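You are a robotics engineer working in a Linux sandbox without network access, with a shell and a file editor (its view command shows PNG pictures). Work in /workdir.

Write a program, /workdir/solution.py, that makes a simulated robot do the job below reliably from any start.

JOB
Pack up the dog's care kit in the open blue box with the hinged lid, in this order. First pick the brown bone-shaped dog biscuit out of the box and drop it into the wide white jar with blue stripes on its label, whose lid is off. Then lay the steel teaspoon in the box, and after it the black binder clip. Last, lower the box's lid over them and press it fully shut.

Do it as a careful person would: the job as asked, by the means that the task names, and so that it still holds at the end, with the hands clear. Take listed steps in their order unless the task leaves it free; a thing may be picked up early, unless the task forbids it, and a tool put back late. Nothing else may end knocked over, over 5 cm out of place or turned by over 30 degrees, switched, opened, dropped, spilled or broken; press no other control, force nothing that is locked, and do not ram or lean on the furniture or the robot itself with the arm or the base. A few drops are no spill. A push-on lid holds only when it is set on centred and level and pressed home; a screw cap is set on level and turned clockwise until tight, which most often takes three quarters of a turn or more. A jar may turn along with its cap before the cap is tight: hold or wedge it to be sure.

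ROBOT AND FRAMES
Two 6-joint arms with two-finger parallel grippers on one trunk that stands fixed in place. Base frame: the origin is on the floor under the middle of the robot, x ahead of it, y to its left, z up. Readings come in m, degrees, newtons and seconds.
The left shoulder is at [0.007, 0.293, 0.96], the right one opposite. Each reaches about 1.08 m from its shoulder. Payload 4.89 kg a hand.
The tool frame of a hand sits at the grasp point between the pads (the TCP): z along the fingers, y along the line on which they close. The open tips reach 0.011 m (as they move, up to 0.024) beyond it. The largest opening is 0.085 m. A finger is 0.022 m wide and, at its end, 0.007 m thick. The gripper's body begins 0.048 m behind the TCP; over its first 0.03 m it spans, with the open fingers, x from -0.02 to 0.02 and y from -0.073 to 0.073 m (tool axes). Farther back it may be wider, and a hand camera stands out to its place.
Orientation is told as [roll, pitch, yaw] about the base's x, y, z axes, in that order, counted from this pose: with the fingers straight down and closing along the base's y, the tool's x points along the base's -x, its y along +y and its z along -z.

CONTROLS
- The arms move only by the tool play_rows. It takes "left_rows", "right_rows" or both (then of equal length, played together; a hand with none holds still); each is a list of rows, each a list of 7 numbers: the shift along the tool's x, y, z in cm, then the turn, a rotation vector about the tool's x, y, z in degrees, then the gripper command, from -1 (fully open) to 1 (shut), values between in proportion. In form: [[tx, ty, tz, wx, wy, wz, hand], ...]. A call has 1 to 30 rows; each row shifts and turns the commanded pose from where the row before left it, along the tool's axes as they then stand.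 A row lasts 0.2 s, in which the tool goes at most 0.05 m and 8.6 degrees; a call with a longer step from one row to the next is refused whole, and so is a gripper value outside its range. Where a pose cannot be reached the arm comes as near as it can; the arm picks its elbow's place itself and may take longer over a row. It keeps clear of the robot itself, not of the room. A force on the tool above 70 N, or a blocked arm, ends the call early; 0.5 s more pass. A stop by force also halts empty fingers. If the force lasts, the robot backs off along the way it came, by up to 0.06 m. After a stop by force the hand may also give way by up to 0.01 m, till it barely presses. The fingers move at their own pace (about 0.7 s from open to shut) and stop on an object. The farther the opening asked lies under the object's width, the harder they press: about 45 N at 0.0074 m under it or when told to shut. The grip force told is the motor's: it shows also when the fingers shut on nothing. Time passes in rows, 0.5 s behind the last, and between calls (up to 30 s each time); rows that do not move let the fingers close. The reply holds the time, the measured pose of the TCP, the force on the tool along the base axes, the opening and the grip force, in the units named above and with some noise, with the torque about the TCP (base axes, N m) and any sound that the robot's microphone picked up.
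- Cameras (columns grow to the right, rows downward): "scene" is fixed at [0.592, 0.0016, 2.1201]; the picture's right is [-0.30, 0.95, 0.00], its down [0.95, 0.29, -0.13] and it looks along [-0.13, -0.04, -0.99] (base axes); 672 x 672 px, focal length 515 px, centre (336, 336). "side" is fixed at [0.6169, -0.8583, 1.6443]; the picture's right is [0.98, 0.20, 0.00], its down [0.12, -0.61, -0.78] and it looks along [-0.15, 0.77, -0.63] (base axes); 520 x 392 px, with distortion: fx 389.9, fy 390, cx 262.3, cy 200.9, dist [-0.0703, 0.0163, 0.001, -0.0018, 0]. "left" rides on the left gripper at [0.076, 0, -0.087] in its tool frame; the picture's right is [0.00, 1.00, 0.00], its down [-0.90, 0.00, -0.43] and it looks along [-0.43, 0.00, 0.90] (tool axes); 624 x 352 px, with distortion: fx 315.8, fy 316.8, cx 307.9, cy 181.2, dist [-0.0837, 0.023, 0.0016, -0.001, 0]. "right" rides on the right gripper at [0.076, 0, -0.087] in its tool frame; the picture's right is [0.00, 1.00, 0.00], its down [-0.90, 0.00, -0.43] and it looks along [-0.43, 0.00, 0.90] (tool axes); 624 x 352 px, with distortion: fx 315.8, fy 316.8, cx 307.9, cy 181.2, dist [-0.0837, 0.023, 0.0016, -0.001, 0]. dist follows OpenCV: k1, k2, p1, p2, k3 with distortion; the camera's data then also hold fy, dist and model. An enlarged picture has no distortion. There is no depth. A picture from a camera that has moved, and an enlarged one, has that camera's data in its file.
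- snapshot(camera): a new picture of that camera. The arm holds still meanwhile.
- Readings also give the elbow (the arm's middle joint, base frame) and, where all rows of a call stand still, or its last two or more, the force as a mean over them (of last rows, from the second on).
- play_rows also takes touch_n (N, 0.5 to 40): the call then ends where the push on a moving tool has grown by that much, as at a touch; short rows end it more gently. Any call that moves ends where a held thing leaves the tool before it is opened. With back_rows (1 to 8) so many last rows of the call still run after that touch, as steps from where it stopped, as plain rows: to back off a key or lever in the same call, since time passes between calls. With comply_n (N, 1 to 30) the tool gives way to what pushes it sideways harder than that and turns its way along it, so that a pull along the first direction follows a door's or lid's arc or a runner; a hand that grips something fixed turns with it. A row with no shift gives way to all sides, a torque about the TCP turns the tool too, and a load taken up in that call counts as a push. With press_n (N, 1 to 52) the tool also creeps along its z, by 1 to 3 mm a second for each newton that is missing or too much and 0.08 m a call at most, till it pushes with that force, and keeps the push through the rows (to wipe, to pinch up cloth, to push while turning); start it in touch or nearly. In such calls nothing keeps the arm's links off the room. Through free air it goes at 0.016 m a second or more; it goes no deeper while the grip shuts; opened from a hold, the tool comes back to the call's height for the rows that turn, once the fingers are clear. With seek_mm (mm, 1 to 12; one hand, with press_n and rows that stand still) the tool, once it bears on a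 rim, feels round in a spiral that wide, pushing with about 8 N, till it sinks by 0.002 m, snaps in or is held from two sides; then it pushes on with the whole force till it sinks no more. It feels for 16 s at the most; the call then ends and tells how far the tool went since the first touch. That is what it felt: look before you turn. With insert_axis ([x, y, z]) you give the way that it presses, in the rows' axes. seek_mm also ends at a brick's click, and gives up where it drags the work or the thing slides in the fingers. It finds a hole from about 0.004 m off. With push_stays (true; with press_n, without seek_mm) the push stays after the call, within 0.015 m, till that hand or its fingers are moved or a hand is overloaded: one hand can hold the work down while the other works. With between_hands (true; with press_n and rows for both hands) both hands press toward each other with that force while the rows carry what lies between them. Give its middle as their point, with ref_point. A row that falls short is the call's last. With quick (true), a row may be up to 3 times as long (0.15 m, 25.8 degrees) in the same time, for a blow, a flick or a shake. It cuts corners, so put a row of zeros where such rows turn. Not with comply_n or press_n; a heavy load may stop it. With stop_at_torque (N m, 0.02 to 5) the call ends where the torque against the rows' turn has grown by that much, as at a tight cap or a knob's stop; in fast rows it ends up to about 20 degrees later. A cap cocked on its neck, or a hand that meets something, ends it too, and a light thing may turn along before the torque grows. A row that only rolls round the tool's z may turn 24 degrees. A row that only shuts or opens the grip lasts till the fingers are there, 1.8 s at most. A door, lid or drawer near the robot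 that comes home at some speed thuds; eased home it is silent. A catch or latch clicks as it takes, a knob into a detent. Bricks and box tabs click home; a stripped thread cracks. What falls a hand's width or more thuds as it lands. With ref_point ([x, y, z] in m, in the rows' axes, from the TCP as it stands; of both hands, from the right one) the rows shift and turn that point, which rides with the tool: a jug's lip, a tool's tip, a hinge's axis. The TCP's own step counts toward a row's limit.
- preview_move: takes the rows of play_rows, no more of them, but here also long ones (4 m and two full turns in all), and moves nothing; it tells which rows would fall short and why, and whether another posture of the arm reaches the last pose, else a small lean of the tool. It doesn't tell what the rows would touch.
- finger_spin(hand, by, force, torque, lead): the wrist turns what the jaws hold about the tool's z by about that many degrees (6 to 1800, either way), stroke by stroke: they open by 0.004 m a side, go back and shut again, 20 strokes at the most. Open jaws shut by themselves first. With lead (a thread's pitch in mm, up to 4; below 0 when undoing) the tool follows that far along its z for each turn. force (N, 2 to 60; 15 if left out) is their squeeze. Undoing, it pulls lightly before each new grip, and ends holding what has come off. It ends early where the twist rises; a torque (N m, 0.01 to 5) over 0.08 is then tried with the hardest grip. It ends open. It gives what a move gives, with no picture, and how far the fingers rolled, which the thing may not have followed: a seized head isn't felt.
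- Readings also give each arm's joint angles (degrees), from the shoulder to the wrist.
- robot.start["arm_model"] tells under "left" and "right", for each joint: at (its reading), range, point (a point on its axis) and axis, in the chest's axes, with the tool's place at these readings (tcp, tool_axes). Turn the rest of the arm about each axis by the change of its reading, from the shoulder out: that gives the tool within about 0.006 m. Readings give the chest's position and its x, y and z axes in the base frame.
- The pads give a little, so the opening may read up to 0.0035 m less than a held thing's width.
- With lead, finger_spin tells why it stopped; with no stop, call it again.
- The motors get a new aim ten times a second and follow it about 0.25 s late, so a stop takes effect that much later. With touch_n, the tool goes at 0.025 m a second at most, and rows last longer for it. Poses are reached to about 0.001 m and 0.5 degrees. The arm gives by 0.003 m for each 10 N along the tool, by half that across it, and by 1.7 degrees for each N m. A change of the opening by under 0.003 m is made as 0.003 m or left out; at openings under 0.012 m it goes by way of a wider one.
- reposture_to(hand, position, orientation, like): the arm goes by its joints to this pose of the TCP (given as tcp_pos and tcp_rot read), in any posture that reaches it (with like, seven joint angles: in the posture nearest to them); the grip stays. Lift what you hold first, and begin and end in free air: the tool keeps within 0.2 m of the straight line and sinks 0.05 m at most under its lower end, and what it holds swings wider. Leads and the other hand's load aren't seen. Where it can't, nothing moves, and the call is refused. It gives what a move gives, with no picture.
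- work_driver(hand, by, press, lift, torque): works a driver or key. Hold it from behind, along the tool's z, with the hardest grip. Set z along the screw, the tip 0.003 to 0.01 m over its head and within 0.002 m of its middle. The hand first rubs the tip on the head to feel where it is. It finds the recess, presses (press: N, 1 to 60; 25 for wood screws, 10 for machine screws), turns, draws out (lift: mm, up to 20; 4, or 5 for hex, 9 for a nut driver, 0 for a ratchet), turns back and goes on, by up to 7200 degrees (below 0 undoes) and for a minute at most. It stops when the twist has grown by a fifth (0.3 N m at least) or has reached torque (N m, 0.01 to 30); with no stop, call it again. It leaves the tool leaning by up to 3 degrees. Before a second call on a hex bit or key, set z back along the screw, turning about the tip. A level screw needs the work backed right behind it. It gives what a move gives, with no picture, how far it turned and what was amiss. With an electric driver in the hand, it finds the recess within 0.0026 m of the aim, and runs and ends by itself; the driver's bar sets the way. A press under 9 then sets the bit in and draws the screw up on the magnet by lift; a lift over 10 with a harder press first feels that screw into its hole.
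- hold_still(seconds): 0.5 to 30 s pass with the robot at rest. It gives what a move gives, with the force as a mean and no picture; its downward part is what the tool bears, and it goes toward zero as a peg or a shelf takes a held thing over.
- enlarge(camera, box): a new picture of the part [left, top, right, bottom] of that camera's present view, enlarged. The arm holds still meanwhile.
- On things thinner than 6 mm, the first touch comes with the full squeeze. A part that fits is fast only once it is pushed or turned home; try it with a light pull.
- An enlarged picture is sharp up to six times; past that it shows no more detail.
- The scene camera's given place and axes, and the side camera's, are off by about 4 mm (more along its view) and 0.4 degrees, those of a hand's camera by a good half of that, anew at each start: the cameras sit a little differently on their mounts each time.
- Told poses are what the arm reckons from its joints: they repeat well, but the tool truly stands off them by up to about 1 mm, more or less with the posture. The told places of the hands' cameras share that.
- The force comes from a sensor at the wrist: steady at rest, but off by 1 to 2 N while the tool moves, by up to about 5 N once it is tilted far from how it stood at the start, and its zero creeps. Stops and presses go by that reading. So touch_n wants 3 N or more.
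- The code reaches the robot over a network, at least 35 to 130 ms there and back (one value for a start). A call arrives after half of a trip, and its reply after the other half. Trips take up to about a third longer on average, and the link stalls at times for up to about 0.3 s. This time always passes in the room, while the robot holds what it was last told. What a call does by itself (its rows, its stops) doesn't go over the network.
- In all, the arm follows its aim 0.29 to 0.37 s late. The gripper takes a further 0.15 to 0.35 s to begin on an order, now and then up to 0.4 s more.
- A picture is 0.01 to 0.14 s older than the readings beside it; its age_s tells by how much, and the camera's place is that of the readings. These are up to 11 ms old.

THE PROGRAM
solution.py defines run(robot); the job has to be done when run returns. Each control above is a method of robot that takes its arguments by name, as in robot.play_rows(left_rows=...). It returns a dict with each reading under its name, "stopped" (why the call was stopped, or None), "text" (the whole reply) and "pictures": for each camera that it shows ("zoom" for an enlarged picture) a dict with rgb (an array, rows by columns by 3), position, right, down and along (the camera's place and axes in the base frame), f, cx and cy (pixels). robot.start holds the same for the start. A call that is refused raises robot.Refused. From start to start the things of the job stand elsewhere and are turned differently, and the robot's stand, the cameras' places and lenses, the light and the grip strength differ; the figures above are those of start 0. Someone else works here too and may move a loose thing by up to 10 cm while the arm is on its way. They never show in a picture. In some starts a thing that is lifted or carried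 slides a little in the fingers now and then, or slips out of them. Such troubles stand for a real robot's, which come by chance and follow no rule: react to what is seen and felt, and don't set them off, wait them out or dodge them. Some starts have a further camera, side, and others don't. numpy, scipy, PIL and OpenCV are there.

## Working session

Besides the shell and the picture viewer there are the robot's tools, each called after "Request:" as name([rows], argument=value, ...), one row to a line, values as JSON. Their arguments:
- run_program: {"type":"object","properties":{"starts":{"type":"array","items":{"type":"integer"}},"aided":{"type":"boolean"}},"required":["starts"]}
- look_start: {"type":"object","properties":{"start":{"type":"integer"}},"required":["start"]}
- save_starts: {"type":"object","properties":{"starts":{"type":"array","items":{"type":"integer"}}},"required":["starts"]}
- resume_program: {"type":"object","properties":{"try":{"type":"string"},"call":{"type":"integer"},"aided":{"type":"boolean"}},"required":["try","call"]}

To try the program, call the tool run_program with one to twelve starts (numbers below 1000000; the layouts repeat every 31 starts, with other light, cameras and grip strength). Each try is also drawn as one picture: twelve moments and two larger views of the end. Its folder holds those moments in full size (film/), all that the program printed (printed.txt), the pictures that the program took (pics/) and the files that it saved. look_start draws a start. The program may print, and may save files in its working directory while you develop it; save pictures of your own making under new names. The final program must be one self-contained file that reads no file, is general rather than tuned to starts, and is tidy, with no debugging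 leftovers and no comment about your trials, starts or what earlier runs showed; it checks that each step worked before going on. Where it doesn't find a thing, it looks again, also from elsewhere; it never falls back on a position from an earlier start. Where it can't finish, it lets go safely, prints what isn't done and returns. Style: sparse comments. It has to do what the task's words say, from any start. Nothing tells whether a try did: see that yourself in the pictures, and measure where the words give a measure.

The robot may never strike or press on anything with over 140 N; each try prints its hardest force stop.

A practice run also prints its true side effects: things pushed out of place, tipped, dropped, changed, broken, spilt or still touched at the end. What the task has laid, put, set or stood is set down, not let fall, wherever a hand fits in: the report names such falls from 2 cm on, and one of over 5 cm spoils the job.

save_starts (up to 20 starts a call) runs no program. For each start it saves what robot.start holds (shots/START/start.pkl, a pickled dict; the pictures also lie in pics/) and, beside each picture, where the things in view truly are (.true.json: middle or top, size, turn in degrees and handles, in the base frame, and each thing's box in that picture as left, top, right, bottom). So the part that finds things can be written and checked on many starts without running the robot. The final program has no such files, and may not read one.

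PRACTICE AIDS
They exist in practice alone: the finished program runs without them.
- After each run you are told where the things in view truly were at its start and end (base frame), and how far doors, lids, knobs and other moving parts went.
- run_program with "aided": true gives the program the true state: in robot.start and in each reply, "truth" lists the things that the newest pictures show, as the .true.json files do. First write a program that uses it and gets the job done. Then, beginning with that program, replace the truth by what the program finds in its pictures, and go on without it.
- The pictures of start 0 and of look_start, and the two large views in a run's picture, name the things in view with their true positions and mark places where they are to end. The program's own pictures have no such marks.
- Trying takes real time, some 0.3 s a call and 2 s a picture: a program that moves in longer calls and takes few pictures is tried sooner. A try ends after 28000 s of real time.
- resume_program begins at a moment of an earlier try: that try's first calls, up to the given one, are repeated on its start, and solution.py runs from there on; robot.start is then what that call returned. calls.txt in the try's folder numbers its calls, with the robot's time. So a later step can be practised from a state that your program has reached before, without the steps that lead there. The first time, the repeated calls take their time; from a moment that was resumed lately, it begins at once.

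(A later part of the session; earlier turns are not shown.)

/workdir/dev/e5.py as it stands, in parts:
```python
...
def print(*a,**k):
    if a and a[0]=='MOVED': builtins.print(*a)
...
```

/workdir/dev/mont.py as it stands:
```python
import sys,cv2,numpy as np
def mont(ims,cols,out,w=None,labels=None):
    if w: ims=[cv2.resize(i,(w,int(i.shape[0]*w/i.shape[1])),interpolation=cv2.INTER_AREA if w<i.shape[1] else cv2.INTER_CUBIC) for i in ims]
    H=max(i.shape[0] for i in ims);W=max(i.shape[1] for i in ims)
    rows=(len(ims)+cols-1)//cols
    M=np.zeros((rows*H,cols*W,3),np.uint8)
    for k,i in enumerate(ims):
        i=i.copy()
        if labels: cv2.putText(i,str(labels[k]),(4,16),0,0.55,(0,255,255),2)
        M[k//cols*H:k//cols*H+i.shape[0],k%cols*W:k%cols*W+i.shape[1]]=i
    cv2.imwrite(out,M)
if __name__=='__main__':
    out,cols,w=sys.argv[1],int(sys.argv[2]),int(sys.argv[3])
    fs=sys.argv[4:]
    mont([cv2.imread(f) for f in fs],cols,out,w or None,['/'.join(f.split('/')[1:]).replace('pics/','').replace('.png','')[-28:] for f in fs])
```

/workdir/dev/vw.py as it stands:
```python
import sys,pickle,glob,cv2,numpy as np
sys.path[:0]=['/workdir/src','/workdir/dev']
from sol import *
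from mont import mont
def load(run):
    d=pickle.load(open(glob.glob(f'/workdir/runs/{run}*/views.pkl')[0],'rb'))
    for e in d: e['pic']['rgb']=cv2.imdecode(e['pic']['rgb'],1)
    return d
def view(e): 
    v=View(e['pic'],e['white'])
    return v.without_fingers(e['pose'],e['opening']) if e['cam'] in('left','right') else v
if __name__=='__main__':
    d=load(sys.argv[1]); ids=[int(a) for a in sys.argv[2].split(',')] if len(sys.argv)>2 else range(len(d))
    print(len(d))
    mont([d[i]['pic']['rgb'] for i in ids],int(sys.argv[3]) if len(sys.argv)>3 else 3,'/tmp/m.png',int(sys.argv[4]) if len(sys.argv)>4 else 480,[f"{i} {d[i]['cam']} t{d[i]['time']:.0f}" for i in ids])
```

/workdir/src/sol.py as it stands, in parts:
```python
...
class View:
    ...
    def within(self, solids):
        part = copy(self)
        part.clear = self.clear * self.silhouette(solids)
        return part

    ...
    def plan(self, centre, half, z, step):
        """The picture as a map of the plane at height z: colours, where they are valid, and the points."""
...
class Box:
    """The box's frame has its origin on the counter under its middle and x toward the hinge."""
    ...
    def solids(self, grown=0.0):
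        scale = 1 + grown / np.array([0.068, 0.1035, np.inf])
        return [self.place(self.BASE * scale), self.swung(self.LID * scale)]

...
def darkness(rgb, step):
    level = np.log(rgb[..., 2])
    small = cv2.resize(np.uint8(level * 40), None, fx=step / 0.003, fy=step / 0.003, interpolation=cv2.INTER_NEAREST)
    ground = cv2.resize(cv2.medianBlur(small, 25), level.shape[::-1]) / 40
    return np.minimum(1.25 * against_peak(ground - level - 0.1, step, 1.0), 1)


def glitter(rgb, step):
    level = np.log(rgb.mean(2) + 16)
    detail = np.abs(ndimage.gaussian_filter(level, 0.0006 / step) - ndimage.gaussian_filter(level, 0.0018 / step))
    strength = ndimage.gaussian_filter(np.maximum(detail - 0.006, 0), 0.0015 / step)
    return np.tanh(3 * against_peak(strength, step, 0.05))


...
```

View /tmp/m.png

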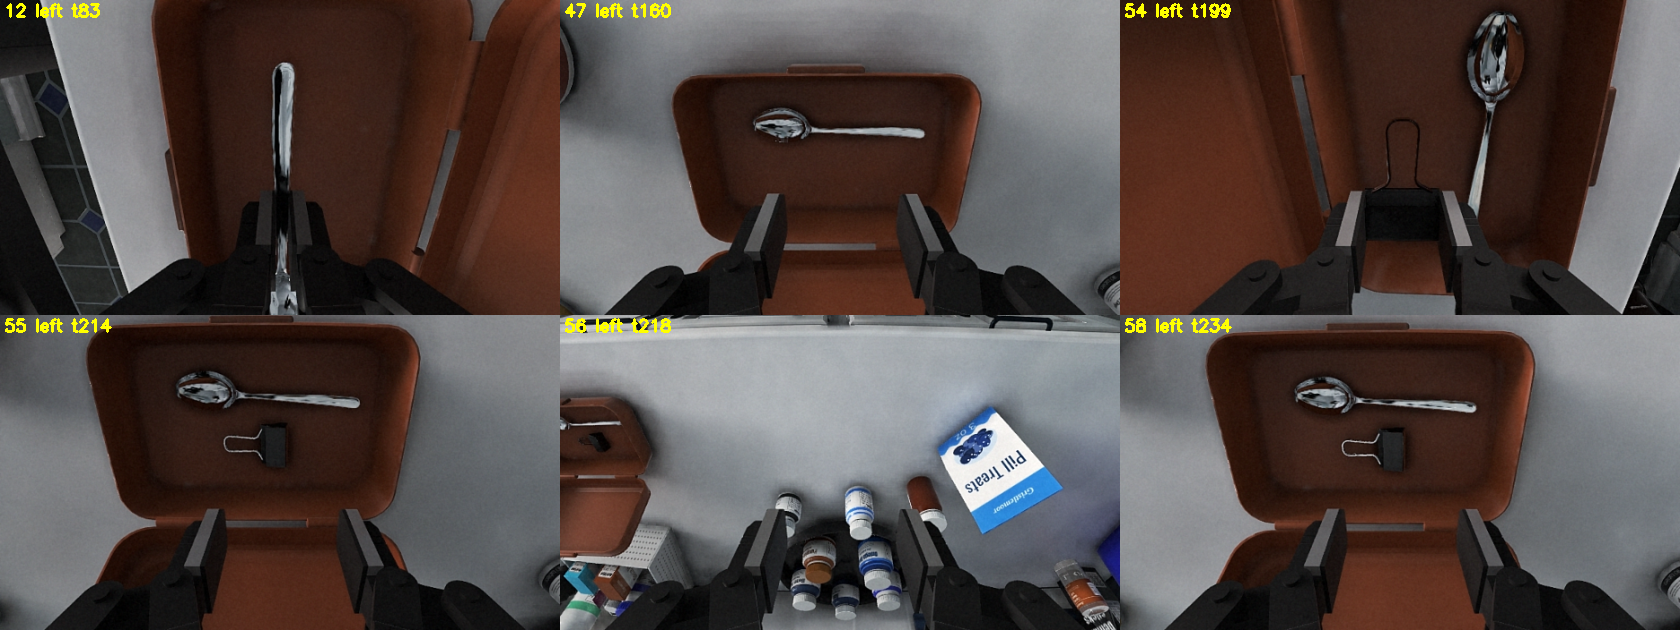

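```bash
cd /workdir; sed -i "s/mont(\[d\[i\]\['pic'\]\['rgb'\] for/mont([d[i]['pic']['rgb'][...,::-1] for/" dev/vw.py; L=runs/010_start32/log.txt; grep -B3 'RAISED' $L | awk '$1>200' | grep -v spot_in | sed -E 's/ +/ /g; s/\(dog biscuit.*//; s/\[[0-9.]+s\]//; s/([0-9]\.[0-9]{3})[0-9]/\1/g' | cut -c1-260 | head -24; tail -30 runs/010_start32/calls.txt | cut -c1-150 | head -5
```

```text
286.6 plan_hold clip [ 0.692 0.531 -102. ] 0.000 -> (Hold(clip off 0.000 turn 180 op 0.049 p -24 r -14), 0.078) 
288.4 grip 0.049 -> None left [0.654 0.626 1.053 0. 0.1 0. ] op 0.049 0.100 F [0.0, 0.1, 0.8] () 
288.4 route [0.654 0.626 1.053 0. 0.1 0. ] [ 0.685 0.523 0.990 20.564 -18.683 78. ] 0.049 None -> ([0.654 0.626 1.050 0. 0.1 0. ], [ 0.685 0.523 1.050 20.564 -18.683 78. ], [ 0.685 0.523 0.990 20.564 -18.683 78. ]) 
292.7 move RAISED the hand fell short of its goal
292.7 pick RAISED the hand fell short of its goal
292.7 vantage (0.692, 0.531, 0.914) 0 0.050 -> [0.692 0.531 1.054 0. 0. 0. ] 
292.7 route [ 0.688 0.522 1.029 21.176 -25.029 80.254] [0.692 0.531 1.054 0. 0. 0. ] 0.056 None -> ([0.692 0.531 1.054 0. 0. 0. ]) 
293.9 move RAISED stopped in row 3 (left hand): the force on the tool passed its limit at 74 N (the readings are from after the stop); the commanded pose is now the measured one
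421.8 plan_hold clip [ 0.801 -0.69 -126. ] -44.876 -> (Hold(clip off 0.000 turn 0 op 0.042 p -24 r 14), 7.360) 
423.7 grip 0.042 -> None right [ 0.704 -0.603 1.048 0.457 -12.070 -44.860] op 0.042 0.000 F [0.8, 1.0, -0.8] () 
423.7 route [ 0.704 -0.603 1.048 0.457 -12.070 -44.860] [ 0.802 -0.679 0.990 -27.645 2.780 -126. ] 0.042 None -> ([ 0.704 -0.603 1.080 0.457 -12.070 -44.860], [ 0.802 -0.603 1.080 -13.593 -4.645 -85.430], [ 0.802 -0.679 1.080 -27.645 2.780 -126. ], [ 0.802 -0.
426.2 move RAISED stopped in row 9 (right hand): the arm was blocked (hand on something outside); the commanded pose is now the measured one
426.2 pick RAISED stopped in row 9 (right hand): the arm was blocked (hand on something outside); the commanded pose is now the measured one
494.3 move -> False right [ 0.809 -0.683 0.982 -11.789 -0.530 -88.379] op 0.050 0.000 F [0.5, 0.8, -0.3] () 
494.3 LOOK 99 right 
494.3 pick RAISED the clip is no longer under the hand
494.3 vantage (0.810, -0.688, 0.914) 0 0.050 -> [ 0.81 -0.688 1.054 0. 0. 90. ] 
494.3 route [ 0.809 -0.683 0.982 -11.789 -0.530 -88.379] [ 0.81 -0.688 1.054 0. 0. 90. ] 0.050 None -> ([ 0.809 -0.683 1.054 -11.789 -0.530 -88.379], [ 0.55 -0.683 1.054 -7.859 -0.353 -28.919], [ 0.55 -0.688 1.054 -3.929 -0.176 30.540], [ 0.81 -0.688 1.054 0. 
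502.1 move RAISED stopped in row 26 (right hand): the arm was blocked; the commanded pose is now the measured one
502.1 vantage (0.810, -0.688, 0.914) 0 0.050 -> [ 0.81 -0.688 1.054 0. 0. 90. ] 
502.1 route [ 0.778 -0.687 1.052 -0.556 0.548 85.197] [ 0.81 -0.688 1.054 0. 0. 90. ] 0.050 None -> ([ 0.81 -0.688 1.054 0. 0. 90. ]) 
503.4 move RAISED stopped in row 1 (right hand): the arm was blocked (hand on something outside); the commanded pose is now the measured one
236 430.5 s play_rows
237 430.6 s snapshot
238 431.3 s snapshot
239 434.0 s snapshot
240 439.7 s play_rows
```

```bash
cd /workdir; cat > /tmp/t5.py <<'E'
import sys;sys.path.insert(0,'/workdir/dev')
from vw import *
d=load('010')
box=Box(0.5702,-0.0881,0.9139,-0.5,103.6)
ims=[]
for i in (55,56,57):
    v=view(d[i]).within(box.solids(-0.006)[:1])
    rgb,valid,pts=v.plan(np.array([box.x,box.y]),(0.08,0.12),box.z+0.012,0.001)
    r,g,b=cv2.split(rgb)
    sat=(b-r)/(b+r)
    for m in (np.uint8(np.clip(rgb*1.5,0,255))[...,::-1],darkness(rgb,0.001),glitter(rgb,0.001),np.clip(1-sat/0.5,0,1)):
        if m.ndim==2: m=np.uint8(np.dstack([m*valid]*3)*255)
        ims.append(np.ascontiguousarray(m))
    print(np.median(sat[valid]),np.median(rgb[valid],0))
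mont(ims,4,'/tmp/m.png',360)
E
python3 /tmp/t5.py
```

```text
0.41562924 [20.286856 27.843853 49.010628]
0.39964882 [26.33647  35.879356 62.23294 ]
0.41405374 [24.294018 33.34874  58.415665]
```

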